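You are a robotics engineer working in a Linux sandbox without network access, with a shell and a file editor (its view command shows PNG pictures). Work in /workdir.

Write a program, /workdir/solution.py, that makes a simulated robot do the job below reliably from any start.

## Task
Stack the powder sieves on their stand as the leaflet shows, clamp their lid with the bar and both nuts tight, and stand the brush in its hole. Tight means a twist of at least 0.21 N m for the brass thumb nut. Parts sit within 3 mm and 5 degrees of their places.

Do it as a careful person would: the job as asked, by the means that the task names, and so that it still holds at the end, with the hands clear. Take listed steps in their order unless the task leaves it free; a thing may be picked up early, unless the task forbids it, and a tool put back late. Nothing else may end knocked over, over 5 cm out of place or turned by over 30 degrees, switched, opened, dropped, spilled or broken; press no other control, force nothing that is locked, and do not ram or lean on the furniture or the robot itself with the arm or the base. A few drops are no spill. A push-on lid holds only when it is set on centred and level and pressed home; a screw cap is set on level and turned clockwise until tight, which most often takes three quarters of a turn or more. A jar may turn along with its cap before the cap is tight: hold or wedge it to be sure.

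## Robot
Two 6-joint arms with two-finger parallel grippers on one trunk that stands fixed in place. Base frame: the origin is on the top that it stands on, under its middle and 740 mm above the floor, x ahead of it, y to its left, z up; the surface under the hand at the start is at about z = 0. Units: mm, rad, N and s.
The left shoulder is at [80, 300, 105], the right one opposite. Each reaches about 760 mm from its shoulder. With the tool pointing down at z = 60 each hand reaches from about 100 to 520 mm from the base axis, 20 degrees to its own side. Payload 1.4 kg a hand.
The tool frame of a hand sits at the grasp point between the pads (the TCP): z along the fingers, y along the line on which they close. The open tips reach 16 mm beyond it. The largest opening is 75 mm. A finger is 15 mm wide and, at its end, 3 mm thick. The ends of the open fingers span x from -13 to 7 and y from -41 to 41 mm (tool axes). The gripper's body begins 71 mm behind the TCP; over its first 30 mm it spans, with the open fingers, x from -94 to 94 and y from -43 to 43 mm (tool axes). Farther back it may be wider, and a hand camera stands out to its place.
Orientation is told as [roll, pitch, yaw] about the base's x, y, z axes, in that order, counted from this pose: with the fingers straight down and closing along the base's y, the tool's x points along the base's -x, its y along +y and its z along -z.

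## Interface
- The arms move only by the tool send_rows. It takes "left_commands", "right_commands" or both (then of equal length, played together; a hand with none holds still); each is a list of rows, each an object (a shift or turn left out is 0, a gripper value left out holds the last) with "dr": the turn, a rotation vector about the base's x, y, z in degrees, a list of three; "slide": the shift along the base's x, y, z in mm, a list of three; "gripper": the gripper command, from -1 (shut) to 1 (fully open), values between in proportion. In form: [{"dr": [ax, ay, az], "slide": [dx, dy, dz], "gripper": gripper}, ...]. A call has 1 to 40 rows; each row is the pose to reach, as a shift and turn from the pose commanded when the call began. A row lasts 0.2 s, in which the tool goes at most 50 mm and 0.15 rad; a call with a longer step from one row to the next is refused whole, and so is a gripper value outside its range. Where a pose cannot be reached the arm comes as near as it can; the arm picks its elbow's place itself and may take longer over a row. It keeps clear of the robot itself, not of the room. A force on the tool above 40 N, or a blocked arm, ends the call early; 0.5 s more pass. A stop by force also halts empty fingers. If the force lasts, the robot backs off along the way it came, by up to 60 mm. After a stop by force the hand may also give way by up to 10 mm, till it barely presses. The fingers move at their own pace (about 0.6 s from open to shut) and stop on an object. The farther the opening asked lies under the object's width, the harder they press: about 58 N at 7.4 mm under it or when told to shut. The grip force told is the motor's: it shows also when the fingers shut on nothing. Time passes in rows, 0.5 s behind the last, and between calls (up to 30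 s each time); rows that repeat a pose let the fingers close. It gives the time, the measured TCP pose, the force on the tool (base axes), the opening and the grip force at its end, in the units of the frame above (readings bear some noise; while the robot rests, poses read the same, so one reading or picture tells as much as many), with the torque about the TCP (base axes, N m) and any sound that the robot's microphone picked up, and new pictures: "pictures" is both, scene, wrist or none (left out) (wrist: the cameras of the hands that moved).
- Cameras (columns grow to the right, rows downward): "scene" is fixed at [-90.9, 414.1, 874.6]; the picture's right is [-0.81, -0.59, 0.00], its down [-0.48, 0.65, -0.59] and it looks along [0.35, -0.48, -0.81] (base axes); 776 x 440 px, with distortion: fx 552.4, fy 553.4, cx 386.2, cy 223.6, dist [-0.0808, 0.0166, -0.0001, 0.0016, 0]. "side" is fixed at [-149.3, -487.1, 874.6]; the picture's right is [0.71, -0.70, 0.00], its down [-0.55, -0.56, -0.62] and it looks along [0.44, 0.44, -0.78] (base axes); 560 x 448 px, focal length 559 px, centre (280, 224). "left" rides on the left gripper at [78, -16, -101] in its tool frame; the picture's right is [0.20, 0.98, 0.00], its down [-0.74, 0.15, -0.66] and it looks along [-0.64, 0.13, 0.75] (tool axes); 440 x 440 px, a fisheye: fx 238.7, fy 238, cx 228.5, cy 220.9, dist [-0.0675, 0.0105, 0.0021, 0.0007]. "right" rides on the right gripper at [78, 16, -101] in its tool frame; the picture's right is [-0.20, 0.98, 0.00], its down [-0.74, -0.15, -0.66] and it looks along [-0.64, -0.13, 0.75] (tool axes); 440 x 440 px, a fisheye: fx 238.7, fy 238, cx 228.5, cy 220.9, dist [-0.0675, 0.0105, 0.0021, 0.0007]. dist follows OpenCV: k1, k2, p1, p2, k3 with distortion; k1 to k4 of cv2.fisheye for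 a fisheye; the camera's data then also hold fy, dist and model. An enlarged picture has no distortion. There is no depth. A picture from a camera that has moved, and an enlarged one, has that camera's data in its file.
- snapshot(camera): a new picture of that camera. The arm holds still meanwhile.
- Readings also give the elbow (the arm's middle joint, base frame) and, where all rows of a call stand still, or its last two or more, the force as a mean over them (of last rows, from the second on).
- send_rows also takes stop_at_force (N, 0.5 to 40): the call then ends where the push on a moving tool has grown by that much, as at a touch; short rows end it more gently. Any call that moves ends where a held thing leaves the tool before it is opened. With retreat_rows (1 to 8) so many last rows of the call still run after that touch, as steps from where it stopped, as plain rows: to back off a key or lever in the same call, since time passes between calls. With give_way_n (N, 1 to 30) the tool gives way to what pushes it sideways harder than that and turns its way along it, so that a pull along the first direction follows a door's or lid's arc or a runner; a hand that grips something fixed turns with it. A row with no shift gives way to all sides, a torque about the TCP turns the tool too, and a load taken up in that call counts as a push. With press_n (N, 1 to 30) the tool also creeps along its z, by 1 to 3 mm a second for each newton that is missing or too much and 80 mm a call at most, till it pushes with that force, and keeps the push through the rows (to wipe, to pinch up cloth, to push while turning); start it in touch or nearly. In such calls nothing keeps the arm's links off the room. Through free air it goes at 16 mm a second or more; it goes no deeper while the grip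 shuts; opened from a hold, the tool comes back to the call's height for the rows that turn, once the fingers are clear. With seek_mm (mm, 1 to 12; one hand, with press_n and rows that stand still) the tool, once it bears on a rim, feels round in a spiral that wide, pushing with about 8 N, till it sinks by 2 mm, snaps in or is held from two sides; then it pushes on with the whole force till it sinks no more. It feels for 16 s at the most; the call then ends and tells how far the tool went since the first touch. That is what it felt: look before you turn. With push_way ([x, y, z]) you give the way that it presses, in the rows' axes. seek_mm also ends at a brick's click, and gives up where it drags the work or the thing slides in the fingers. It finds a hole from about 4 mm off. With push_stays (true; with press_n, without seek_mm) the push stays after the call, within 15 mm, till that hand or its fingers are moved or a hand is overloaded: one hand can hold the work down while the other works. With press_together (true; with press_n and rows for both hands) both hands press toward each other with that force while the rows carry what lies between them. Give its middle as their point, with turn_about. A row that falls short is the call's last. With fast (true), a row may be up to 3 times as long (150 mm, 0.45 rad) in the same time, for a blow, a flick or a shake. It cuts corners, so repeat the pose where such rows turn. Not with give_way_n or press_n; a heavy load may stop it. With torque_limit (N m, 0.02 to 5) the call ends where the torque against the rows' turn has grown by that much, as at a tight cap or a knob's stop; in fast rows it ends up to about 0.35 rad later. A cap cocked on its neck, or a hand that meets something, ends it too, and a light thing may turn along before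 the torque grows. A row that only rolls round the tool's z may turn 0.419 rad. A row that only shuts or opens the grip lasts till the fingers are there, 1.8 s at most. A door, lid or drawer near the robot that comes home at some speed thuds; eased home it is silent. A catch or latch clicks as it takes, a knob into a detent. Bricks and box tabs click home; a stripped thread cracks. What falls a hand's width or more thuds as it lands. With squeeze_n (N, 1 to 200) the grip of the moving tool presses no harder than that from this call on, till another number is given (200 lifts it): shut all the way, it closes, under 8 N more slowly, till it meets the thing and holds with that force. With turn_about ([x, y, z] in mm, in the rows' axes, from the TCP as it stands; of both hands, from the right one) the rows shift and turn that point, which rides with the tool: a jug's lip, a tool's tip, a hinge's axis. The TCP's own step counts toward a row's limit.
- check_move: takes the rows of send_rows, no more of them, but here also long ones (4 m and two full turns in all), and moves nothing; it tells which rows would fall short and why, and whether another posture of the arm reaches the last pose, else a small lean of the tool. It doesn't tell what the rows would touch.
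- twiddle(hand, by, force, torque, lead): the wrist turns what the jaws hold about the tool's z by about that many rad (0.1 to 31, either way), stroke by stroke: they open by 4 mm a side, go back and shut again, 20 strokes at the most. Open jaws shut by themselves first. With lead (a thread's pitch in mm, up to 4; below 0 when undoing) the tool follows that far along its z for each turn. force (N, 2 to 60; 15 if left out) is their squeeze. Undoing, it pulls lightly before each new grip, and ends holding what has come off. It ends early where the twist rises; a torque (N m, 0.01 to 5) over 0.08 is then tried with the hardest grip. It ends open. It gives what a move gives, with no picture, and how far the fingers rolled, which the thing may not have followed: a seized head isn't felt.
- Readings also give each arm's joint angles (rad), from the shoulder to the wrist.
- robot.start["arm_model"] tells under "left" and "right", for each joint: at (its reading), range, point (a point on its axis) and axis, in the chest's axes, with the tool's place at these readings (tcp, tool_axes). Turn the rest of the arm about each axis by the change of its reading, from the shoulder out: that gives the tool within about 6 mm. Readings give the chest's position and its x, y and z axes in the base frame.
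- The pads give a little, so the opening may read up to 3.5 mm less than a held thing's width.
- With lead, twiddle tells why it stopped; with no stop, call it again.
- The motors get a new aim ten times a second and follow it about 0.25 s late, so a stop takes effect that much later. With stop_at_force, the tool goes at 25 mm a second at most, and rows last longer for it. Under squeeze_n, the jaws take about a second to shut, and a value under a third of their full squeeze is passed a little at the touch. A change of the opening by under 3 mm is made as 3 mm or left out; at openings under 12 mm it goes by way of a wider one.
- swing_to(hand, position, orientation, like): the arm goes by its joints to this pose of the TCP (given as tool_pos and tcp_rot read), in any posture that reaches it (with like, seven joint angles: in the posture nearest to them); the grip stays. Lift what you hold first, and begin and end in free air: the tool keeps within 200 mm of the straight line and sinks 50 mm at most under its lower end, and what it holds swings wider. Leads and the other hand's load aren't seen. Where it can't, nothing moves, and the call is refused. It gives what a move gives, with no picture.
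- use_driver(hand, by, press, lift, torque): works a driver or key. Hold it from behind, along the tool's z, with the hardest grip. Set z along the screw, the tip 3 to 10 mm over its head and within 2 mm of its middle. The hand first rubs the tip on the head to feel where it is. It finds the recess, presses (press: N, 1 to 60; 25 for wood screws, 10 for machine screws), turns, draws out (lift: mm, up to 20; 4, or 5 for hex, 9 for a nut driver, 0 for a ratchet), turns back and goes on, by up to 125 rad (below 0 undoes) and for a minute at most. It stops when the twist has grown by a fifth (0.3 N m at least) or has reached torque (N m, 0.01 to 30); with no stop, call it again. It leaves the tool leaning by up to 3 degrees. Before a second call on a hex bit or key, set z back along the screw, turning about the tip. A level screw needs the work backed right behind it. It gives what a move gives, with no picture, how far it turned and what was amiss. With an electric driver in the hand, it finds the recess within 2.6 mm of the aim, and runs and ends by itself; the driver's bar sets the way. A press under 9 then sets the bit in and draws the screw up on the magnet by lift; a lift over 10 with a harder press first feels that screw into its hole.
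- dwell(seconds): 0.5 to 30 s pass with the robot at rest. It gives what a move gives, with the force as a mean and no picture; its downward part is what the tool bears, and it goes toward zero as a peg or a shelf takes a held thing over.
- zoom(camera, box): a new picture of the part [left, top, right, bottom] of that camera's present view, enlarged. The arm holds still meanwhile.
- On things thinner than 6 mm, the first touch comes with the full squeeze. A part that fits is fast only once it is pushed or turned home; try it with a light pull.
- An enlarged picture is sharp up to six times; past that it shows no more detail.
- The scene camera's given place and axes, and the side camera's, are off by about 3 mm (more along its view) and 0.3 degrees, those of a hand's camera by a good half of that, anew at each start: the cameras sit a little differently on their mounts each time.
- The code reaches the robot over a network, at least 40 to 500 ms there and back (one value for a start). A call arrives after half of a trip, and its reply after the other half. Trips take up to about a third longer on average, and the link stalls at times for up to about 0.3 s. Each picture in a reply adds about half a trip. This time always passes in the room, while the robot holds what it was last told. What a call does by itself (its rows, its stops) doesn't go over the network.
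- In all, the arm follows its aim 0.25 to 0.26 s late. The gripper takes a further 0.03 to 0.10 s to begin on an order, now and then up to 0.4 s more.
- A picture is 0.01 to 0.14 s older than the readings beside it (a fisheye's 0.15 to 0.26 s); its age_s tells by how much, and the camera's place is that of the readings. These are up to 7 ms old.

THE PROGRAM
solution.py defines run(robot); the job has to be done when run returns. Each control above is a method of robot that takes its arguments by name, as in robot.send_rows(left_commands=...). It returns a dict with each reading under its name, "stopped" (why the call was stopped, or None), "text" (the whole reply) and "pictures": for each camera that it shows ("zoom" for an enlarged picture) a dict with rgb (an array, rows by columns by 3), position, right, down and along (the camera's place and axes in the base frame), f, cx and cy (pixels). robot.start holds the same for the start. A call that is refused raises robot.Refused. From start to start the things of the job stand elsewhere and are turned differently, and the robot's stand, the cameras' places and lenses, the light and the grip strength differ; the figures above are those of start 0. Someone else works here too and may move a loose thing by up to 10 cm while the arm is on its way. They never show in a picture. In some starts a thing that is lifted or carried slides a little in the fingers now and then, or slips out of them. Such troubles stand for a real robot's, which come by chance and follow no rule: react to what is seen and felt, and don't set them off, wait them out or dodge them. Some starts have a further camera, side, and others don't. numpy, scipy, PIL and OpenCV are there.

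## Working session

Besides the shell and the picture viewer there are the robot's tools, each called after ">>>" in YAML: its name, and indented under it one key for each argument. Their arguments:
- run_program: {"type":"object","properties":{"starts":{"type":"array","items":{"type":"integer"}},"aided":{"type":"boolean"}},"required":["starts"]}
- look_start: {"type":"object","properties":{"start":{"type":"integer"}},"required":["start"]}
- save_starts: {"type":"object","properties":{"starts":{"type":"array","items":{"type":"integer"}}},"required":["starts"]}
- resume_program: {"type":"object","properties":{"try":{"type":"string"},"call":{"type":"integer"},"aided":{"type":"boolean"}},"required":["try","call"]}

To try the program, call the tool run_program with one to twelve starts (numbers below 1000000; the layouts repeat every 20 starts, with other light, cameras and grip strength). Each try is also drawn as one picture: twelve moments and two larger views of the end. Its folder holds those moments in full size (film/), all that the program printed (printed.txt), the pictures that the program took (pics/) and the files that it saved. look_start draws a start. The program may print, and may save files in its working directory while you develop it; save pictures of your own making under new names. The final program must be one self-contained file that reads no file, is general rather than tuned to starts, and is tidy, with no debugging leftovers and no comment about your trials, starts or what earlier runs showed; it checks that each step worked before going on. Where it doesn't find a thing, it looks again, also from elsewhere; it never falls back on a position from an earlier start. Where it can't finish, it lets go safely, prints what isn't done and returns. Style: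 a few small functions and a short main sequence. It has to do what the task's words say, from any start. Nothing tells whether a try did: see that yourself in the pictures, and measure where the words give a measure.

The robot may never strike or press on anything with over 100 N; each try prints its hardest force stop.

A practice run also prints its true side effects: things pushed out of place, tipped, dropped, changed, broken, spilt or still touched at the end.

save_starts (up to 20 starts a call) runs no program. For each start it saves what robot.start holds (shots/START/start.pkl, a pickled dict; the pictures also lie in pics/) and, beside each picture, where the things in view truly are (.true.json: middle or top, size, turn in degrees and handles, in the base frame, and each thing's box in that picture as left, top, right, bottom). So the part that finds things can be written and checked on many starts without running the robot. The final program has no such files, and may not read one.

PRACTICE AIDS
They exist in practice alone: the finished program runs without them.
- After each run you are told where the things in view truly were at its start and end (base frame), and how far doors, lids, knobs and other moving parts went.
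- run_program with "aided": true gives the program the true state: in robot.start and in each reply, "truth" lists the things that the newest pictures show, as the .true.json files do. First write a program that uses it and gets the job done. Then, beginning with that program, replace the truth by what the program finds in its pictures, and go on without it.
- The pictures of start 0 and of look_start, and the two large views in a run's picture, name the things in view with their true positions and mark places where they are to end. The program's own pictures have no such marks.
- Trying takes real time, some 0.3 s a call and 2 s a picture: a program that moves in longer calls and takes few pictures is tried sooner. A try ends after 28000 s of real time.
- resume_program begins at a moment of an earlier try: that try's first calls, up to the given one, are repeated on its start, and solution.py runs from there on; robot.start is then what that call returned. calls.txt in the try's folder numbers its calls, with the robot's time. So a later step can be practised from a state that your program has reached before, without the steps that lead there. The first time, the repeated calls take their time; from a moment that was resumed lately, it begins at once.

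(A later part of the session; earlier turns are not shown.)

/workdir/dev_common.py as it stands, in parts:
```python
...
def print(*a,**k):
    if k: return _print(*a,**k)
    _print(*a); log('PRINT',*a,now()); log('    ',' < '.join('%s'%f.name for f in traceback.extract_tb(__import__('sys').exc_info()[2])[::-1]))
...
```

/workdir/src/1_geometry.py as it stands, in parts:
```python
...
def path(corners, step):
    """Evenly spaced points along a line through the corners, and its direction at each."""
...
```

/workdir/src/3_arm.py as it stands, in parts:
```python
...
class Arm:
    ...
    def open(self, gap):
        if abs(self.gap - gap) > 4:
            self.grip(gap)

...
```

View /workdir/runs/030_start0/film.png

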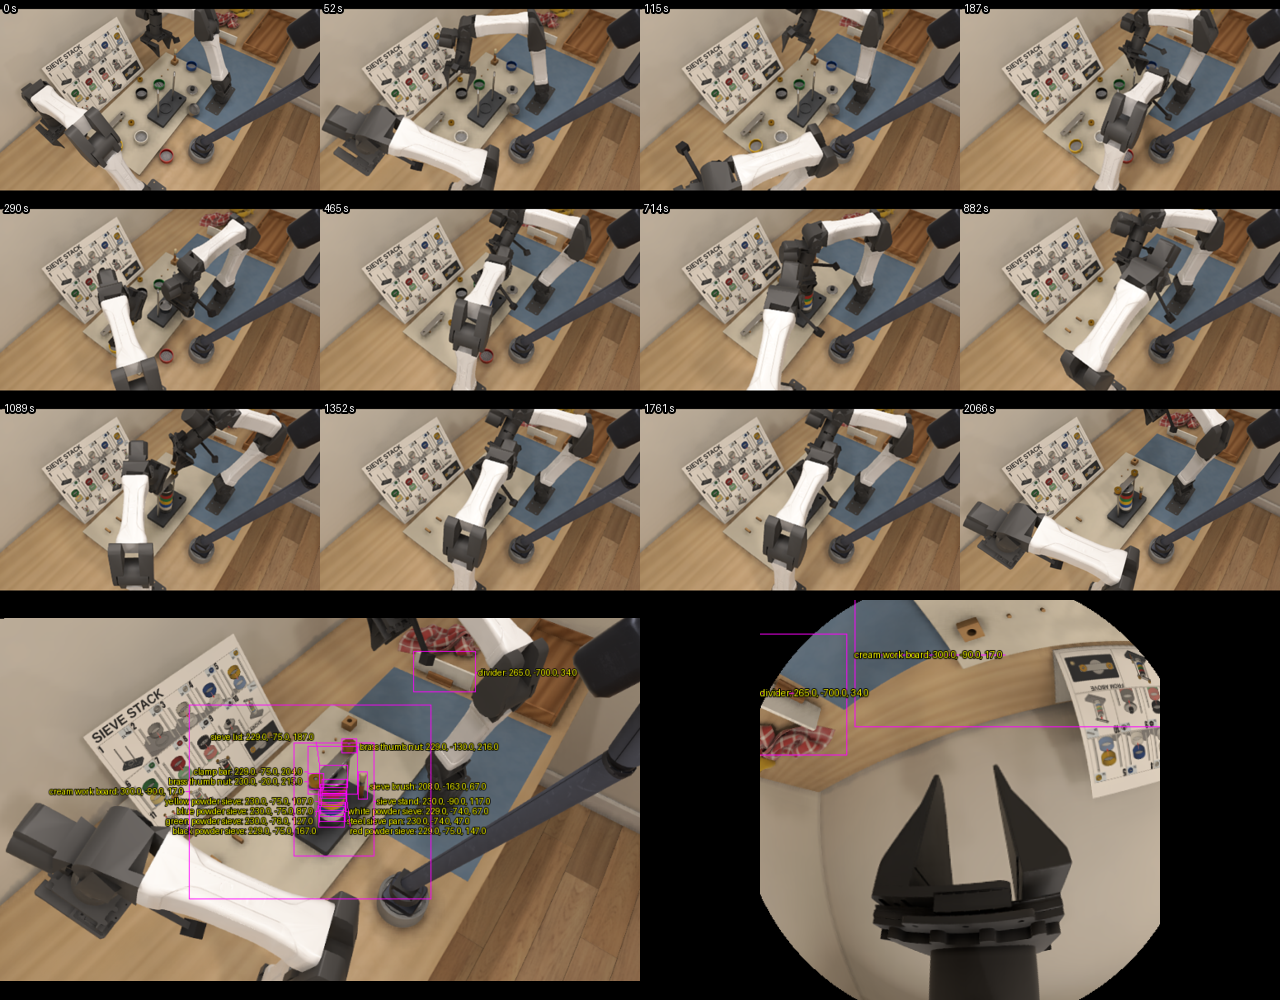

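```bash
cd /workdir; awk '/SAVED tightening/{p=1} p{print}' runs/030_start0/log.txt | cut -c1-230 | awk 'NR>72' | sed -e 's/the commanded pose.*got//' -e 's/  */ /g'
```

```text
 stroke left [ 0. 57. 208.9 0.1 0.2 -89.5] F [-3.6 2.7 0.3] [-0.05, -0.06, 0.11] 25.7
 stroke right [ -0.6 -55.9 209.9 -0.8 0.3 1.1] F [ 1.4 -1.7 -5.3] [-0.1, 0.0, 0.09] 25.4
 stroke left [ -0. 57.6 207.9 0.2 0.6 -89.3] F [-0.7 1.6 1.3] [0.05, 0.11, 0.1] 25.6
 stroke right [ -0.9 -55.8 209.5 -0.4 0.2 1.2] F [ 1.5 -2.2 -2.1] [-0.16, 0.11, 0.1] 25.4
 see 302 r nut d [-0.4 0.4 0.1 0.1 0.2 8. ] 0.69 at [ -0.1 -55.8 209.4] t0 TRUE nut [ 0. -55. 209.] t0 y-156
 see 303 r nut d [-0.3 -0.2 -0.2 0. -0.2 9. ] 0.68 at [ -0.2 -55.8 207.9] t0 TRUE nut [ 0. -55. 209.] t0 y-156
 see 304 l nut d [ 0. -0. 0.2 -0.1 -0.4 -4.5] 0.66 at [ -0.1 55.1 208.6] t0 TRUE nut [ 0. 55. 208.] t0 y-19
 see 305 l nut d [ 0.7 0.5 -0.3 -0. 0.3 0.4] 0.65 at [ -0.4 55.8 208.9] t0 TRUE nut [ 0. 55. 208.] t0 y-19
 stroke left [ 0.6 57.5 207.5 0.2 0.6 -89. ] F [-1.1 0.7 0.1] [0.09, 0.09, 0.09] 26.0
 stroke right [ -0.9 -55.7 209.7 -0.7 0.1 1.1] F [ 0.7 -1.9 -4.2] [-0.2, 0.02, 0.08] 25.4
 stroke left [ -0. 56.9 206.9 0.2 0.6 -89.1] F [-0.1 -1.1 -0.3] [0.07, 0.1, 0.17] 26.3
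 stroke right [ -1.1 -55.7 208.8 -1. -0. 1.4] F [ 1.2 -1.7 -0.1] [-0.14, 0.07, 0.18] 25.4
 NOTE left ['stopped in row 11 (left hand): the torque grew by the amount asked; the commanded pose is now the measured one'] F [-0.2 2. 0.7] gap 26.1 at [ -4.8 62.9 227.9] [t1854 c1163 cpu147 23:33]
 stroke left [ -1.2 56.9 207.8 -0.7 0.5 -57.4] F [-0.2 2. 0.7] [-0.08, -0.1, 0.0] 26.1
 NOTE right ['stopped in row 10 (right hand): the torque grew by the amount asked; the commanded pose is now the measured one'] F [-0.1 1.1 0.9] gap 25.7 at [ -4.9 -60.6 228.2] [t1871 c1170 cpu147 23:33]
 stroke right [ 0.7 -56.4 208.1 -1.2 -0.1 40.4] F [-0.1 1.1 0.9] [0.0, 0.06, -0.06] 25.7
 NOTE left ['stopped in row 3 (left hand): the torque grew by the amount asked; the commanded pose is now the measured one'] F [ 0.3 2.6 -1. ] gap 26.1 at [ -5.5 56.7 226.6] [t1896 c1183 cpu147 23:34]
 stroke left [ 1.2 55. 206.5 -1. 0.3 -11.1] F [ 0.3 2.6 -1. ] [0.06, 0.02, -0.11] 26.1
 NOTE right ['stopped in row 3 (right hand): the torque grew by the amount asked; the commanded pose is now the measured one'] F [-2.6 0.4 -0.2] gap 25.6 at [ -0.9 -62.8 226.5] [t1912 c1191 cpu147 23:35]
 stroke right [ 0.3 -55.8 206.4 -1. -0.7 83.4] F [-2.6 0.4 -0.2] [0.03, 0.04, -0.25] 25.6
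 see 306 r nut d [ 0.6 0.5 0.2 -0. -0.1 -7.8] 0.72 at [ -0.6 -55.2 207.4] t0 TRUE nut [ -1. -55. 208.] t0 y-28
 see 307 r nut d [ -0.4 -0.4 -0. -0. -0.1 -12.4] 0.73 at [ -0.3 -55.5 207.3] t0 TRUE nut [ -1. -55. 208.] t0 y-28
DONE tightening the nuts [t1948 c1211 cpu148 23:36]
SAVED brush [t1948 c1211 cpu148 23:36]
 plan brush [ 138.8 -287.2 7.1] t1 route ('right', (0, 0, 46), 55, 59, 2, 35, (75, 3, 15)) [t1948 c1212 cpu149 23:36]
 see 308 r brush d [1.7 5.6 2.4 0.5 2.1 0.6] 0.70 at [ 134.8 -282.9 9.5] t3 TRUE brush [ 140. -283. 12.5] t0 y-90
 see 309 r brush d [-3.3 0.3 0.2 0.2 1.9 -0.4] 0.71 at [ 132.9 -285.6 9.8] t5 TRUE brush [ 140. -283. 12.5] t0 y-90
 grip 12.6 58.1 F [-1.7 1.1 -0.1]
 see 310 r brush d [-1.1 -0. -0.4 0.9 0.2 0. ] 0.63 at [ 135.3 -284.6 52.7] t5 TRUE brush [ 142. -282. 54.5] t0 y-90
 watch from [-205.1 124.8 98.4] [t2008 c1247 cpu154 23:37]
 see 311 r brush d [ 0.9 0.2 0.7 -0.5 -7.1 -0. ] 0.61 at [-19.4 -78.1 95.9] t8 TRUE brush [-21. -85. 95.5] t5 y-75
 see 312 l stand d [-2.4 -0.9 3.4 -0.1 0.3 0.2] 0.79 at [-3.1 -1.1 3.4] t0 TRUE stand [ 0. 0. 11.5] t0 y-90
 learn left [ 2.6 1.3 -4. ] off [-0.4 0.4 0.2 -3. 0.1 -2.9] [-17.1 -2. 1.6]
 see 313 r stand d [-0.7 1.2 0.1 0. 0.1 -0.5] 0.74 at [-0.8 1.2 0.1] t0 TRUE stand [ 0. 0. 11.5] t0 y-90
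 learn right [ 1.4 -1.4 -0.1] off [-0.1 -0.1 0.7 1.9 0.4 1.4] [ 6.3 -0. -1.5]
 see 314 r brush d [ 1.6 -0.4 0.1 -0.6 0.1 0. ] 0.63 at [-21. -86.3 43.3] t1 TRUE brush [-22. -87. 42.5] t3 y-75
 see 315 r stand d [-1.2 0.7 0.6 -0. -0.2 0. ] 0.72 at [-0.8 0.7 0.6] t0 TRUE stand [ 0. 0. 11.5] t0 y-90
 see 316 l stand d [-0.1 -0.4 0.8 -0. 0.1 0.2] 0.76 at [-0.2 -0.4 0.8] t0 TRUE stand [ 0. 0. 11.5] t0 y-90
 see 317 l brush d [-2.9 1.9 0.9 0.3 2.4 0. ] 0.61 at [-22.8 -89.4 43.6] t3 TRUE brush [-22. -87. 42.5] t3 y-75
 fused [-21.3 -90. 43.1 -0.5 -0.1 75.1] TRUE brush [-22. -87. 42.5] t3 y-75 F [ 1.3 -1.2 1.8]
 see 318 r brush d [-0.7 0.3 0. 0.4 0. -0. ] 0.62 at [-22.4 -88.7 34.8] t0 TRUE brush [-23. -85. 34.5] t3 y-75
 see 319 r stand d [-0.7 -3.2 0.3 0.1 -0.1 -0.1] 0.70 at [-0.4 -3.1 0.3] t0 TRUE stand [ 0. 0. 11.5] t0 y-90
 see 320 l stand d [-0.1 -0. 0.2 0. 0. -0. ] 0.77 at [-0.2 0. 0.2] t0 TRUE stand [ 0. 0. 11.5] t0 y-90
 see 321 l brush d [-2.2 1.4 -1.3 0.2 2.4 0. ] 0.65 at [-23.6 -87.4 33.4] t3 TRUE brush [-23. -85. 34.5] t3 y-75
 fused [-22.6 -87.9 34. 0. 0.3 75.8] TRUE brush [-23. -85. 34.5] t3 y-75 F [2.2 0.3 2.4]
 NOTE right ["stopped in row 15 (right hand): the force on the tool changed by as much as was asked; "] F [-2.1 -0.9 -1.5] gap 12.6 at [-24.3 -96.1 69.5]
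 see 322 r brush d [-1.8 0. 0.1 0.4 -0.3 -0. ] 0.62 at [-22.7 -87.7 17.5] t1 TRUE brush [-21. -85. 18.5] t3 y-76
 see 323 r stand d [-1.7 -1.8 -0.4 -0.1 0.4 0.3] 0.71 at [-2.4 -2. -0.4] t0 TRUE stand [ 0. 0. 11.5] t0 y-90
 see 324 l stand d [0. 0. 0.1 0. 0. 0. ] 0.79 at [-0. 0. 0.1] t0 TRUE stand [ 0. 0. 11.5] t0 y-90
 see 325 l brush d [-2.7 3.5 -8.1 0.3 4. 0.1] 0.61 at [-25. -87.1 9.6] t3 TRUE brush [-21. -85. 18.5] t3 y-76
 fused [-22. -88.5 13.6 0.7 -0.7 74.7] TRUE brush [-21. -85. 18.5] t3 y-76 F [-2.1 -0.9 -1.5]
 let go [t2052 c1282 cpu159 23:38]
 see 326 l brush d [ 0.1 0.1 2.7 2.6 -0.4 0. ] 0.65 at [-22.1 -87.9 16.7] t3 TRUE brush [-22. -88. 18.5] t0 y-76
DONE brush [t2066 c1289 cpu162 23:38]
END [t2066 c1289 cpu162 23:38]
```

```bash
cd /workdir && sed -n '900,935p' runs/030_start0/calls.txt | cut -c1-150; for s in 4 6 7 12 19; do grep -E "^(SAVED (bar|tight|brush)|END)" runs/030_start$s/log.txt | tr '\n' ' '; echo; done
```

```text
900 1165.5 s send_rows
901 1167.1 s send_rows
902 1171.2 s send_rows
903 1172.3 s send_rows
904 1175.0 s send_rows
905 1179.2 s send_rows
906 1183.3 s send_rows
907 1185.5 s send_rows
908 1189.7 s send_rows
909 1190.8 s send_rows
910 1194.0 s send_rows
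911 1195.5 s send_rows
912 1195.7 s zoom
913 1200.3 s send_rows
914 1200.5 s zoom
915 1201.9 s send_rows
916 1205.1 s send_rows
917 1209.4 s send_rows
918 1214.5 s send_rows
919 1216.4 s send_rows
920 1221.2 s send_rows
921 1222.3 s send_rows
922 1225.4 s send_rows
923 1226.9 s send_rows
924 1231.0 s send_rows
925 1232.1 s send_rows
926 1234.8 s send_rows
927 1239.3 s send_rows
928 1243.6 s send_rows
929 1245.2 s send_rows
930 1249.3 s send_rows
931 1251.1 s send_rows
932 1254.0 s send_rows
933 1255.5 s send_rows
934 1259.7 s send_rows
935 1260.8 s send_rows
SAVED bar [t1098 c805 cpu135 22:51] SAVED tightening_the_nuts [t1577 c1219 cpu176 23:00] END [t3300 c2157 cpu221 00:11] 
SAVED bar [t823 c592 cpu99 22:47] SAVED tightening_the_nuts [t1074 c790 cpu123 22:52] SAVED brush [t3083 c1641 cpu153 01:17] END [t3208 c1714 cpu181 01:20] 
SAVED bar [t1045 c794 cpu126 22:51] SAVED tightening_the_nuts [t1488 c1159 cpu169 22:59] END [t3233 c1983 cpu213 00:01] 
SAVED bar [t949 c766 cpu119 22:50] END [t973 c787 cpu166 22:51] 
SAVED bar [t966 c663 cpu117 22:50] SAVED tightening_the_nuts [t1544 c1054 cpu201 23:00] END [t3070 c1833 cpu241 23:50] 
```

```bash
cd /workdir && python3 - <<'E'
import os,glob
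run='runs/030_start0'
calls=[l.split() for l in open(run+'/calls.txt')]
z=[(int(c[0]),float(c[1])) for c in calls if c[3] in('zoom','snapshot')]
fs=sorted(glob.glob(run+'/o*.jpg')); print(len(z),len(fs))
for k in list(range(268,286))+list(range(303,311)):
    dt=os.path.getmtime(fs[k])-os.path.getmtime(fs[k-1]); print(fs[k][-14:],z[k],'dsim %.1f dreal %.1f calls %d'%(z[k][1]-z[k-1][1],dt,z[k][0]-z[k-1][0]))
E
ls -la --time-style=full-iso runs/030_start0/o27[0-3]*.jpg
```

```text
327 327
268_rstand.jpg (828, 1043.5) dsim 0.4 dreal 2.2 calls 1
269_lstand.jpg (829, 1044.0) dsim 0.5 dreal 2.4 calls 1
/o270_lnut.jpg (830, 1044.4) dsim 0.4 dreal 2.7 calls 1
/o271_lnut.jpg (833, 1048.5) dsim 4.1 dreal 5.7 calls 3
/o272_lnut.jpg (845, 1067.0) dsim 18.5 dreal 12.2 calls 12
/o273_lnut.jpg (849, 1071.0) dsim 4.0 dreal 2.7 calls 4
/o274_lnut.jpg (854, 1076.4) dsim 5.4 dreal 4.2 calls 5
/o275_lnut.jpg (856, 1079.4) dsim 3.0 dreal 4.4 calls 2
/o276_rnut.jpg (864, 1090.2) dsim 10.8 dreal 22.3 calls 8
/o277_rnut.jpg (867, 1094.5) dsim 4.3 dreal 11.3 calls 3
/o278_rnut.jpg (871, 1098.9) dsim 4.4 dreal 13.0 calls 4
/o279_rnut.jpg (873, 1102.1) dsim 3.2 dreal 12.4 calls 2
/o280_lnut.jpg (877, 1108.6) dsim 6.5 dreal 23.6 calls 4
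/o281_lnut.jpg (879, 1113.2) dsim 4.6 dreal 16.2 calls 2
/o282_rnut.jpg (895, 1155.8) dsim 42.6 dreal 117.3 calls 16
/o283_rnut.jpg (897, 1160.3) dsim 4.5 dreal 12.8 calls 2
/o284_lnut.jpg (912, 1195.7) dsim 35.4 dreal 102.2 calls 15
/o285_lnut.jpg (914, 1200.5) dsim 4.8 dreal 14.5 calls 2
/o303_rnut.jpg (1134, 1776.6) dsim 5.0 dreal 12.5 calls 2
/o304_lnut.jpg (1138, 1782.9) dsim 6.3 dreal 19.6 calls 4
/o305_lnut.jpg (1140, 1788.0) dsim 5.1 dreal 14.9 calls 2
/o306_rnut.jpg (1194, 1915.3) dsim 127.3 dreal 320.2 calls 54
/o307_rnut.jpg (1196, 1918.5) dsim 3.2 dreal 8.7 calls 2
308_rbrush.jpg (1223, 1967.5) dsim 49.0 dreal 69.5 calls 27
309_rbrush.jpg (1230, 1977.8) dsim 10.3 dreal 7.3 calls 7
310_rbrush.jpg (1241, 1995.0) dsim 17.2 dreal 14.9 calls 11
-rw-r--r-- 1 agent agent 16885 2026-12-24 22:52:45.145999201 +0000 runs/030_start0/o270_lnut.jpg
-rw-r--r-- 1 agent agent 18101 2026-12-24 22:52:50.858795019 +0000 runs/030_start0/o271_lnut.jpg
-rw-r--r-- 1 agent agent 23320 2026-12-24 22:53:03.008950965 +0000 runs/030_start0/o272_lnut.jpg
-rw-r--r-- 1 agent agent 20887 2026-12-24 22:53:05.739189265 +0000 runs/030_start0/o273_lnut.jpg
```

```bash
cd /workdir && for s in 4 7 19; do echo == $s; awk '/SAVED tightening/{p=1} p{print}' runs/030_start$s/log.txt | grep -v "^   see\|^ view" | cut -c1-170 | sed -e 's/  */ /g' | awk '/PRINT/{n++} {if(n<1) b[++k]=$0; else if(n<2&&m++<2) c[m]=$0} END{print k" lines"; for(i=k-4;i<=k;i++) print b[i]; print c[1]; print c[2]}'; done; echo == 6;  awk '/SAVED tightening/{p=1} /SAVED brush/{p=0} p{print}' runs/030_start6/log.txt | grep -v "NOTE" | cut -c1-170 | sed -e 's/  */ /g' | awk 'NR>2 && (NR%9==0 || NR>138)' | tail -42
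```

```text
== 4
64 lines
 stroke right [ 2.9 -53. 207.9 -0.3 -1. 53.5] F [-1.1 -3.7 -1.8] [0.12, 0.14, -0.05] 26.2
 stroke left [ 0.3 56.2 207.5 -0.4 -0.8 -89.2] F [-2.8 0.4 -4.9] [-0.04, 0.09, 0.15] 27.0
 stroke left [ 1. 56. 206.7 -0.2 -0.8 -89. ] F [-4.7 -2.5 -6.5] [-0.05, 0.09, 0.18] 27.0
 NOTE left ['stopped in row 18 (left hand): the held thing left the tool; the commanded pose is now the measured one'] F [-0.2 2. 0.8] gap 0.0 at [ -5.7 82.4 217.8] 
 stroke left [ -5.7 77.1 197.2 3. 4.5 -87.4] F [-0.2 2. 0.8] [-0.06, 0.03, -0.02] 0.0
PRINT tightening the nuts: stopped in row 18 (left hand): the held thing left the tool; the commanded pose is now the measured one [t2498 c1627 cpu188 23:46]
 send < _logged < follow < swing < stroke < tighten < persist
== 7
81 lines
 stroke right [ -1.4 -54.7 208.1 -1. -0.1 3. ] F [3.4 2.8 1.9] [-0.16, 0.11, 0.22] 25.5
 NOTE right ['stopped in row 3 (right hand): the torque grew by the amount asked; the commanded pose is now the measured one'] F [-3.5 -0.2 0.4] gap 26.5 at [ -0.8 -63.
 stroke right [ 0.3 -56.6 206.8 -1.2 -0.9 85. ] F [-3.5 -0.2 0.4] [0.05, 0.05, -0.08] 26.5
 REFUSED send_rows row 3 steps farther than a row can; nothing moved
 stroke left [ -1.9 56.4 206.4 0.1 0.2 -0.1] F [ 2. -3.2 1.7] [0.06, 0.17, -0.03] 26.5
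PRINT tightening the nuts: row 3 steps farther than a row can; nothing moved [t2700 c1655 cpu183 23:55]
 _answer < call < f < send < _logged < follow < swing < stroke < tighten < persist
== 19
58 lines
 stroke left [ 1.4 54.4 207.9 -0.9 0.2 -36.4] F [-3.1 2. -0.5] [0.07, -0.2, -0.04] 26.2
 NOTE right ['stopped in row 6 (right hand): the torque grew by the amount asked; the commanded pose is now the measured one'] F [-3. -2.1 -0.3] gap 26.2 at [ -3.2 -62.
 stroke right [ -0.2 -56.4 206.7 -0.9 -0.9 68.2] F [-3. -2.1 -0.3] [0.07, 0.07, 0.01] 26.2
 REFUSED send_rows row 3 steps farther than a row can; nothing moved
 stroke left [ 0.9 56.4 207. -0.1 0.4 0.8] F [-0.3 -1.3 -0.3] [0.18, 0.02, 0.1] 26.9
PRINT tightening the nuts: row 3 steps farther than a row can; nothing moved [t2404 c1419 cpu211 23:42]
 _answer < call < f < send < _logged < follow < swing < stroke < tighten < persist
== 6
 see 314 l nut d [-0.3 2.8 -7.1 0.2 0.6 4.9] 0.76 at [ 1.4 57.5 207.9] t1 TRUE nut [ 0. 57. 209.] t0 y75
 see 315 l nut d [-0.1 -0.3 0.1 0. -0. 0.3] 0.75 at [ 1.2 57.3 208. ] t1 TRUE nut [ 0. 57. 209.] t0 y75
 see 316 l nut d [-0.3 0.7 -0.2 0.3 0.5 5.3] 0.71 at [ 1.3 58. 207.8] t1 TRUE nut [ 0. 57. 209.] t0 y75
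 see 317 l nut d [ 1. -0.9 -0.5 -0.3 0.3 -9.5] 0.72 at [ 0.7 56.9 207.3] t0 TRUE nut [ 0. 57. 209.] t0 y75
 see 318 r nut d [ 1.6 -0.2 -8.4 0.4 -0.2 -12.5] 0.77 at [ 1.1 -53.9 206.6] t0 TRUE nut [ 0. -53. 206.] t0 y112
 see 319 r nut d [ 0.3 -0.5 0.6 0.1 -0.1 0. ] 0.74 at [ 1.6 -54.1 207.2] t1 TRUE nut [ 0. -53. 206.] t0 y112
 see 320 r nut d [ -0.4 0.2 0.3 0.4 -0.4 -12. ] 0.68 at [ 1.2 -54.3 207.5] t1 TRUE nut [ 0. -53. 206.] t0 y112
 see 321 r nut d [-0.8 0.5 -1. 0.2 -0.5 8.5] 0.60 at [ 0.7 -55.1 206.5] t1 TRUE nut [ 0. -53. 206.] t0 y112
 see 322 l nut d [ 0.3 -1. 0.1 -0.3 0.3 -8.6] 0.71 at [ -0.3 56.4 207.4] t0 TRUE nut [ 0. 57. 209.] t0 y76
 see 323 l nut d [-1.1 -0.4 0.8 0.8 0.5 -8.3] 0.69 at [ 0.3 57.4 208.6] t1 TRUE nut [ 0. 57. 209.] t0 y76
 stroke left [ 0.9 54.2 208. -0.6 -0.7 -79.8] F [-1.8 -3.1 0.2] [0.03, -0.01, 0.1] 25.4
 stroke left [ 0.5 56.1 208.2 -0.4 -0.3 -79.9] F [-1.8 -3.7 -0.2] [0.05, -0.03, 0.1] 25.5
 stroke left [ 0.6 55.8 207. -0.4 -0.3 -79.7] F [-1.6 -3.8 0.2] [0.0, 0.05, 0.06] 25.5
 stroke left [ -0.2 56.7 206.4 -0.1 0. -79.9] F [-3.2 -0.6 0.1] [0.04, -0.11, 0.03] 25.5
 stroke right [ 0.7 -53.7 207.3 -0.4 -0.5 62.3] F [0.1 1.1 0.5] [-0.03, 0.03, -0.1] 25.5
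 see 324 r nut d [ 0.7 0.6 0.2 0.3 -0.5 9.6] 0.67 at [ 0.7 -53.9 206.9] t1 TRUE nut [ 0. -53. 206.] t0 y88
 see 325 r nut d [ 0.3 -0.2 -0.5 0.1 -0.6 13.2] 0.61 at [ 0.7 -53.7 206.2] t1 TRUE nut [ 0. -53. 206.] t0 y88
 see 326 l nut d [-0.3 0.2 1.2 -0.2 0.4 17.6] 0.65 at [ -0.2 56.7 207.3] t0 TRUE nut [ 0. 57. 209.] t0 y76
 see 327 l nut d [ 0.2 0.2 1.2 0.8 0.5 -8.7] 0.69 at [ 0.4 57.6 208.5] t1 TRUE nut [ 0. 57. 209.] t0 y76
 stroke left [ 0.7 55.1 207.4 -0.1 0.2 -80. ] F [-2.9 -3.2 0.3] [-0.05, 0.09, 0.04] 25.4
 stroke left [ 0.3 56. 206.8 -0. 0.3 -80.1] F [-0.9 -0.7 -0.1] [-0.14, 0.1, -0.03] 25.5
 stroke left [ 1.1 54.4 207.3 -0.4 0.1 -80. ] F [-1.5 -3.1 -1.4] [-0.03, 0.11, 0.02] 25.4
 stroke left [ 1.2 54.5 206.4 -0.3 -0. -80.1] F [-2. -4.3 -0.2] [-0.08, 0.06, 0.05] 25.5
 see 328 l nut d [-0.9 0.8 1.2 -0.3 0.4 -8.8] 0.70 at [ 0.4 57.7 207.3] t1 TRUE nut [ 0. 57. 209.] t0 y75
 see 329 l nut d [-0.2 0.1 1. 0.8 0.5 -9.1] 0.68 at [ 0.3 57.7 208.2] t1 TRUE nut [ 0. 57. 209.] t0 y75
 stroke left [ 1. 55.1 207.7 -0.4 -0.1 -80.3] F [-2.2 -5.1 -0.2] [0.05, -0.06, 0.12] 25.4
 stroke left [ 0.7 57. 207.1 0.1 0.5 -80. ] F [-0.3 -4.3 0. ] [0.0, 0.05, -0.02] 25.5
 stroke left [ 0.8 55.7 207.4 -0.6 0.2 -80.2] F [-2.3 -5.7 0.3] [0.01, 0.01, 0.09] 25.4
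 stroke left [ 0.6 57.1 206.5 -0.1 0.6 -80.2] F [-2.6 -3.7 0.5] [0.09, -0.08, 0.07] 25.5
 see 330 l nut d [ 0.1 0.1 1.2 -0.3 0.3 -8.5] 0.72 at [ 0.5 57.6 207.3] t0 TRUE nut [ 0. 57. 209.] t0 y75
 see 331 l nut d [ 0.3 -0.2 1.6 0.8 0.5 -9. ] 0.69 at [ 0.6 57.5 208.5] t1 TRUE nut [ 0. 57. 209.] t0 y75
 stroke left [ 0.7 55.9 208.1 -0.1 0. -80. ] F [ 2.2 -2.1 2.1] [-0.03, 0.14, -0.06] 25.5
 stroke left [ 0.7 55.9 207.7 -0.1 0.2 -80.1] F [ 1.9 -0.8 2.6] [-0.01, 0.14, -0.03] 25.5
 stroke left [ 0.9 55.6 207.4 -0.1 0.3 -80.1] F [ 0.1 -2. 0.3] [0.01, 0.05, -0.01] 25.5
 stroke left [ -0.4 57.6 206.9 -0.1 0.4 9.4] F [1.4 2.7 0. ] [-0.07, -0.04, -0.36] 25.6
 see 332 l nut d [ 0.5 -0.3 1. -0.4 0.2 -8.1] 0.69 at [ 0.3 57.1 207.4] t0 TRUE nut [ 0. 57. 209.] t0 y76
 see 333 l nut d [-0.3 0.3 0.9 0.8 0.6 -8.2] 0.67 at [ 0.3 57.7 208.5] t1 TRUE nut [ 0. 57. 209.] t0 y76
 stroke left [ 1.7 57.7 209.5 -0.3 -0.3 4.8] F [0.6 1.2 0.5] [0.06, 0.01, 0.0] 25.7
 see 334 l nut d [ 0.3 0.5 -0.1 0.8 0.6 -3.5] 0.71 at [ 0.5 58.2 208.3] t1 TRUE nut [ 0. 57. 209.] t0 y76
 see 335 l nut d [-0.4 0.4 0. -0.4 0.3 -8.4] 0.72 at [ 0.6 57.6 207.4] t0 TRUE nut [ 0. 57. 209.] t0 y76
 stroke right [ 1.4 -52.8 207.6 -0.2 -0.5 60.6] F [2.8 2.3 3.9] [0.0, 0.1, -0.05] 25.8
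DONE tightening the nuts [t3083 c1641 cpu153 01:17]
```

```bash
cd /workdir && wc -l src/*.py && cat src/1_geometry.py
```

```text
  225 src/1_geometry.py
  158 src/2_vision.py
  236 src/3_arm.py
   98 src/4_room.py
  180 src/5_finding.py
  197 src/6_handling.py
  148 src/7_job.py
 1242 total
"""Stack the powder sieves, clamp their lid with the bar and both nuts, and stand the brush in its hole.

Places are given in the stand's frame: the origin lies on the table under the seat, y runs along the two
rods and z is up. Each arm learns its joint errors from its camera's views of the stand, and each grasp
and placement is measured with that camera just before it is made.
"""
from collections import namedtuple
from contextlib import suppress
from functools import lru_cache
from itertools import islice, permutations, product

import cv2
import numpy as np
from numpy.linalg import inv, norm
from scipy.optimize import least_squares, linear_sum_assignment
from scipy.spatial import cKDTree
from scipy.spatial.transform import Rotation

X, Y, Z = np.eye(3)
CHANCE = np.random.default_rng(0)
DOWN = np.diag([-1.0, 1.0, -1.0])
BOARD_TOP, PLATE_TOP, ROD_TOP, RODS = 12.0, 32.0, 223.0, (55.0, -55.0)
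SEAT, PITCH, THREAD_TOP, BRUSH_HOLE = 34.0, 20.0, 215.0, (-22.0, -88.0, 14.0)


class Trouble(Exception):
    """A step did not work out."""


class NoWay(Trouble):
    """A move cannot be made, and was not begun."""


# ---------------------------------------------------------------- geometry

def pose(place=(0, 0, 0), axes=np.eye(3)):
    T = np.eye(4)
    T[:3, :3], T[:3, 3] = axes, place
    return T


def rot(vector):
    return Rotation.from_rotvec(vector).as_matrix()


def rotvec(axes):
    return Rotation.from_matrix(np.reshape(axes, (-1, 3, 3))).as_rotvec().reshape(np.shape(axes)[:-1])


def turn(axis, degrees):
    return pose(axes=rot(np.asarray(axis, float) * np.radians(degrees)))


def moved(x):
    return pose(x[:3], rot(x[3:]))


def lift(height):
    return pose(Z * height)


def apply(T, points):
    return np.asarray(points, float) @ T[:3, :3].T + T[:3, 3]


def unit(v):
    return v / np.maximum(norm(v, axis=-1, keepdims=True), 1e-9)


def difference(A, B):
    """The shift and turn that lead from pose B to pose A."""
    return np.concatenate([A[..., :3, 3] - B[..., :3, 3],
                           rotvec(A[..., :3, :3] @ np.swapaxes(B[..., :3, :3], -1, -2))], -1)


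def tilt(T):
    return np.degrees(np.arccos(np.clip(T[2, 2], -1, 1)))


def hand_pose(place, yaw, lean):
    """A tool pose; with a positive lean the fingers point away from the camera's side."""
    return pose(place) @ turn(Z, yaw) @ turn(Y, -lean) @ pose(axes=DOWN)


def path(corners, step):
    """Evenly spaced points along a line through the corners, and its direction at each."""
    corners = np.array(corners, float)
    lengths = np.r_[0, np.cumsum(norm(np.diff(corners, axis=0), axis=1))]
    at = np.linspace(0, lengths[-1], 2 * max(len(corners) // 4 + 2, int(lengths[-1] / step)) + 1)
    points = np.stack([np.interp(at, lengths, c) for c in corners.T], 1)
    return points[1::2], unit(points[2::2] - points[:-2:2])


def bearings(degrees):
    return np.c_[np.cos(np.radians(degrees)), np.sin(np.radians(degrees))]


class Prism(namedtuple('Prism', 'x y a b r foot top sides', defaults=[64])):
    """An upright solid whose outline is a rectangle with half sizes a and b and corners of radius r."""

    def rim(self, z):
        ways = bearings((np.arange(self.sides + 1) + 0.5) * 360 / self.sides)
        corners = self[:2] + np.sign(ways) * (self.a - self.r, self.b - self.r) + self.r * ways
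        return np.c_[corners, [z] * len(ways)]

    def flanks(self, eye):
        """The two upright lines that bound it as seen from the eye."""
        if abs(eye[0] - self.x) < self.a + 5 and abs(eye[1] - self.y) < self.b + 5:
            return []
        foot, top = self.rim(self.foot), self.rim(self.top)
        aside = np.angle((foot - eye) @ (1, 1j, 0) / complex(self.x - eye[0], self.y - eye[1]))
        return [(foot[i], top[i]) for i in (aside.argmin(), aside.argmax())]

    def hides(self, points, eye):
        x, y, a, b, r, foot, top, sides = self
        faces = np.vstack([np.pad(bearings(np.arange(0, 180, 15)), ((0, 0), (0, 1))), Z])
        half = np.r_[abs(faces[:-1]) @ (a - r, b - r, 0) + r * np.cos(np.pi / sides), (top - foot) / 2] - 0.3
        rates = (eye - points) @ faces.T + 1e-9
        middle, spread = ((x, y, (foot + top) / 2) - points) @ faces.T / rates, half / abs(rates)
        return np.maximum((middle - spread).max(1), 0) < np.minimum((middle + spread).min(1), 1)

    def distance(self, points):
        def outside(u, v):
            return np.where((u > 0) & (v > 0), np.hypot(u, v), np.maximum(u, v))

        x, y, z = np.moveaxis(points, -1, 0)
        aside = outside(abs(x - self.x) - self.a + self.r, abs(y - self.y) - self.b + self.r) - self.r
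        return outside(aside, np.maximum(self.foot - z, z - self.top))


def drum(r, foot, top, x=0, y=0, sides=64):
    return Prism(x, y, r, r, r, foot, top, sides)


def ring(r, z, x=0, y=0):
    return drum(r, z, z, x, y).rim(z)


class Shape:
    """Prisms and the lines that show on them. Blanks take up room and hide things, but are not looked for.

    Where the share `sure` of its outline is found in a picture, it is taken to be there.
    """

    def __init__(self, solids, lines=(), blanks=(), step=2.0, sure=0.5):
        self.outlined, self.solids, self.step, self.sure = solids, [*solids, *blanks], step, sure
        rims = [solid.rim(z) for solid in solids for z in (solid.foot, solid.top)]
        self.lines = [path(corners, step) for corners in [*rims, *lines]]
        self.points = np.vstack([points for points, _ in self.lines])

    def edges(self, eye):
        """Points and directions of the edges that show from the eye."""
        flanks = [path(ends, self.step) for solid in self.outlined for ends in solid.flanks(eye)]
        points, ways = map(np.vstack, zip(*self.lines, *flanks))
        seen = ~np.any([solid.hides(points, eye) for solid in self.solids] + [np.zeros(len(points))], 0)
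        return points[seen], ways[seen]

    def distance(self, points):
        return np.min([solid.distance(points) for solid in self.solids], 0)


@lru_cache
def stand_shape(*load):
    """The stand with these prisms on it. The sieves among them are looked for as long as the stack is open."""
    rods = [drum(3.9, PLATE_TOP, ROD_TOP - 1.1, y=y) for y in RODS]
    lines = [ring(r, z, y=y) for y in RODS for r, z in ((3.9, 201), (2.8, ROD_TOP))]
    lines += [ring(6.3, PLATE_TOP, *BRUSH_HOLE[:2]), ring(28, PLATE_TOP)]
    lines += [] if load else [ring(28, 39.5), ring(25, 39.5)]
    shown, unseen = (load, ()) if len(load) <= len(SIEVES) else ((), load)
    return Shape([PLATE, *rods, *shown], lines, [drum(28, PLATE_TOP, 39.5), *unseen])


BOARD, PLATE = Prism(70, -15, 160, 315, 0, -999, BOARD_TOP), Prism(0, -15, 45, 95, 5, BOARD_TOP, PLATE_TOP)
SIEVE = Shape([drum(28, 6, 26)], [ring(25, 26)], sure=0.6)
LID = Shape([drum(27.9, 5.8, 8.8), drum(9.9, 9.8, 24.9)], [ring(27, 10)], [drum(23.5, 0, 6), drum(26.8, 6, 10)], sure=0.52)
NUT = Shape([drum(14, 5, 16, sides=12), drum(8.4, 0.3, 5.5)], [ring(4.2, 16)], step=1, sure=0.55)
BAR = Shape([Prism(0, 0, 70, 12, 5, 0.4, 7.9)], [ring(4.9, 7.9, x) for x in RODS] * 3, step=1.5, sure=0.68)
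BRUSH = Shape([drum(5.9, 24, 61), drum(6.4, 61, 73)], [ring(6.1, 97)],
              [drum(5.9, 0, 24), drum(6.1, 73, 97), drum(7.6, 83, 93)], step=1.5, sure=0.5)
FINGERS = Shape([], [np.array(ends) * (1, k, 1) for k in (-1, 1) for ends in (
    [(-8.8, 37.5, 12), (-37.3, 37.5, -28)], [(-3, 37.5, 14.8), (5, 37.5, 14.8)],
    [(7, 40.3, 12), (7, 42.25, -4)], [(7, 43.55, -10), (7, 57.6, -45)])], step=1)

# How a part is taken: a spot on it and where that lies in the tool's frame, the openings for letting go and
# holding, the openings that tell of a hold, and the tool's leans and yaws against the part.
Grip = namedtuple('Grip', 'spot point free hold gaps leans yaws')
ROUND = range(-180, 180, 15)
FROM_WITHIN = Grip((0, 0, 26), (-3, 0, 1.5), 24, 46, (30, 42), (5, 12, 20, 28, 35), ROUND)
BY_WALL = [Grip((0, y, 26), (-4, 0, 6), 28, 0, (1.5, 13), (-30, -15, 0, 20, 40), ROUND) for y in (-26, 26)]
BY_KNOB = Grip((0, 0, 21), (0, 0, 10), 42, 0, (15, 23), (-30, -20, 5, 15, 25, 30, 35, 40, 45), ROUND)
BY_FLATS = Grip((0, 0, 13), (0, 0, 10), 46, 0, (23, 30), (-25, 5, 25, 30, 35, 40), ROUND)
BY_SIDES = Grip((0, 0, 5), (0, 0, 10), 46, 0, (19, 27), (20, 35, 40, 45, 50), (0, 180))
BY_HANDLE = Grip((0, 0, 46), (-1, 0, 11), 36, 0, (7, 17), (45, 50, 55), ROUND)

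# How a part goes to its goal: the offsets that it passes, the height from which it is lowered, the tool's
# yaws there, the points that have to line up, and the prisms that stand for it afterwards.
Route = namedtuple('Route', 'goal way hover yaws keys prisms')
FRONT, MIDDLE = range(-60, 61, 15), [(0, 0, 0)]


def from_above(*heights):
    return [(0, 0, z) for z in heights]


def onto_stack(level, *prisms):
    way = [(x, 0, 22) for x in (-135, -110, -85, -60, -30, 0)]
    return Route(lift(SEAT + PITCH * level), way, 9, FRONT, MIDDLE, prisms)


# A part: its shape, how far its turn is in doubt, a patch on it (x points to the eye) and that patch's colour
# against the board's, its grips (the first is for the route) and its route.
Part = namedtuple('Part', 'shape spin patch colour grips route')
WALLS = {'pan': (0.37, 0.38, 0.41), 'white': (0.68, 0.69, 0.71), 'blue': (0.05, 0.16, 0.39), 'yellow': (0.6, 0.45, 0.01),
         'green': (0.05, 0.28, 0.12), 'red': (0.38, 0.05, 0.03), 'black': (0.04, 0.04, 0.04)}
SIEVES, NUTS = tuple(WALLS), ('left nut', 'right nut')
PARTS = {name: Part(SIEVE, 0.01, ring(25, 21)[20:44], WALLS[name], [FROM_WITHIN, *BY_WALL],
                    onto_stack(k, drum(28, 40 + PITCH * k, 60 + PITCH * k))) for k, name in enumerate(SIEVES)}
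PARTS['lid'] = Part(LID, 0.01, ring(6, 25), (0.29, 0.3, 0.33), [BY_KNOB], onto_stack(7, drum(28, 180, 184), drum(10, 184, 200)))
PARTS['bar'] = Part(BAR, 0.05, ring(8, 8), (0.73, 0.74, 0.77), [BY_SIDES], Route(
    lift(200), from_above(80, 55, 33), 27, (-90, 90), [(x, 0, 0) for x in RODS], [Prism(0, 0, 12, 70, 5, 200, 208)]))
for nut, y in zip(NUTS, RODS):
    PARTS[nut] = Part(NUT, 0.15, ring(9, 16), (0.72, 0.55, 0.17), [BY_FLATS], Route(
        pose((0, y, THREAD_TOP)), from_above(60, 40, 18), 11, ROUND, MIDDLE, [drum(14, 210, 231, y=y)]))
PARTS['brush'] = Part(BRUSH, 0.01, path([(5.9, 0, 30), (5.9, 0, 58)], 2)[0], (0.5, 0.33, 0.19), [BY_HANDLE], Route(
    pose(BRUSH_HOLE), from_above(80, 55, 29), 21, ROUND, MIDDLE, [drum(8.5, 14, 111, *BRUSH_HOLE[:2])]))
```

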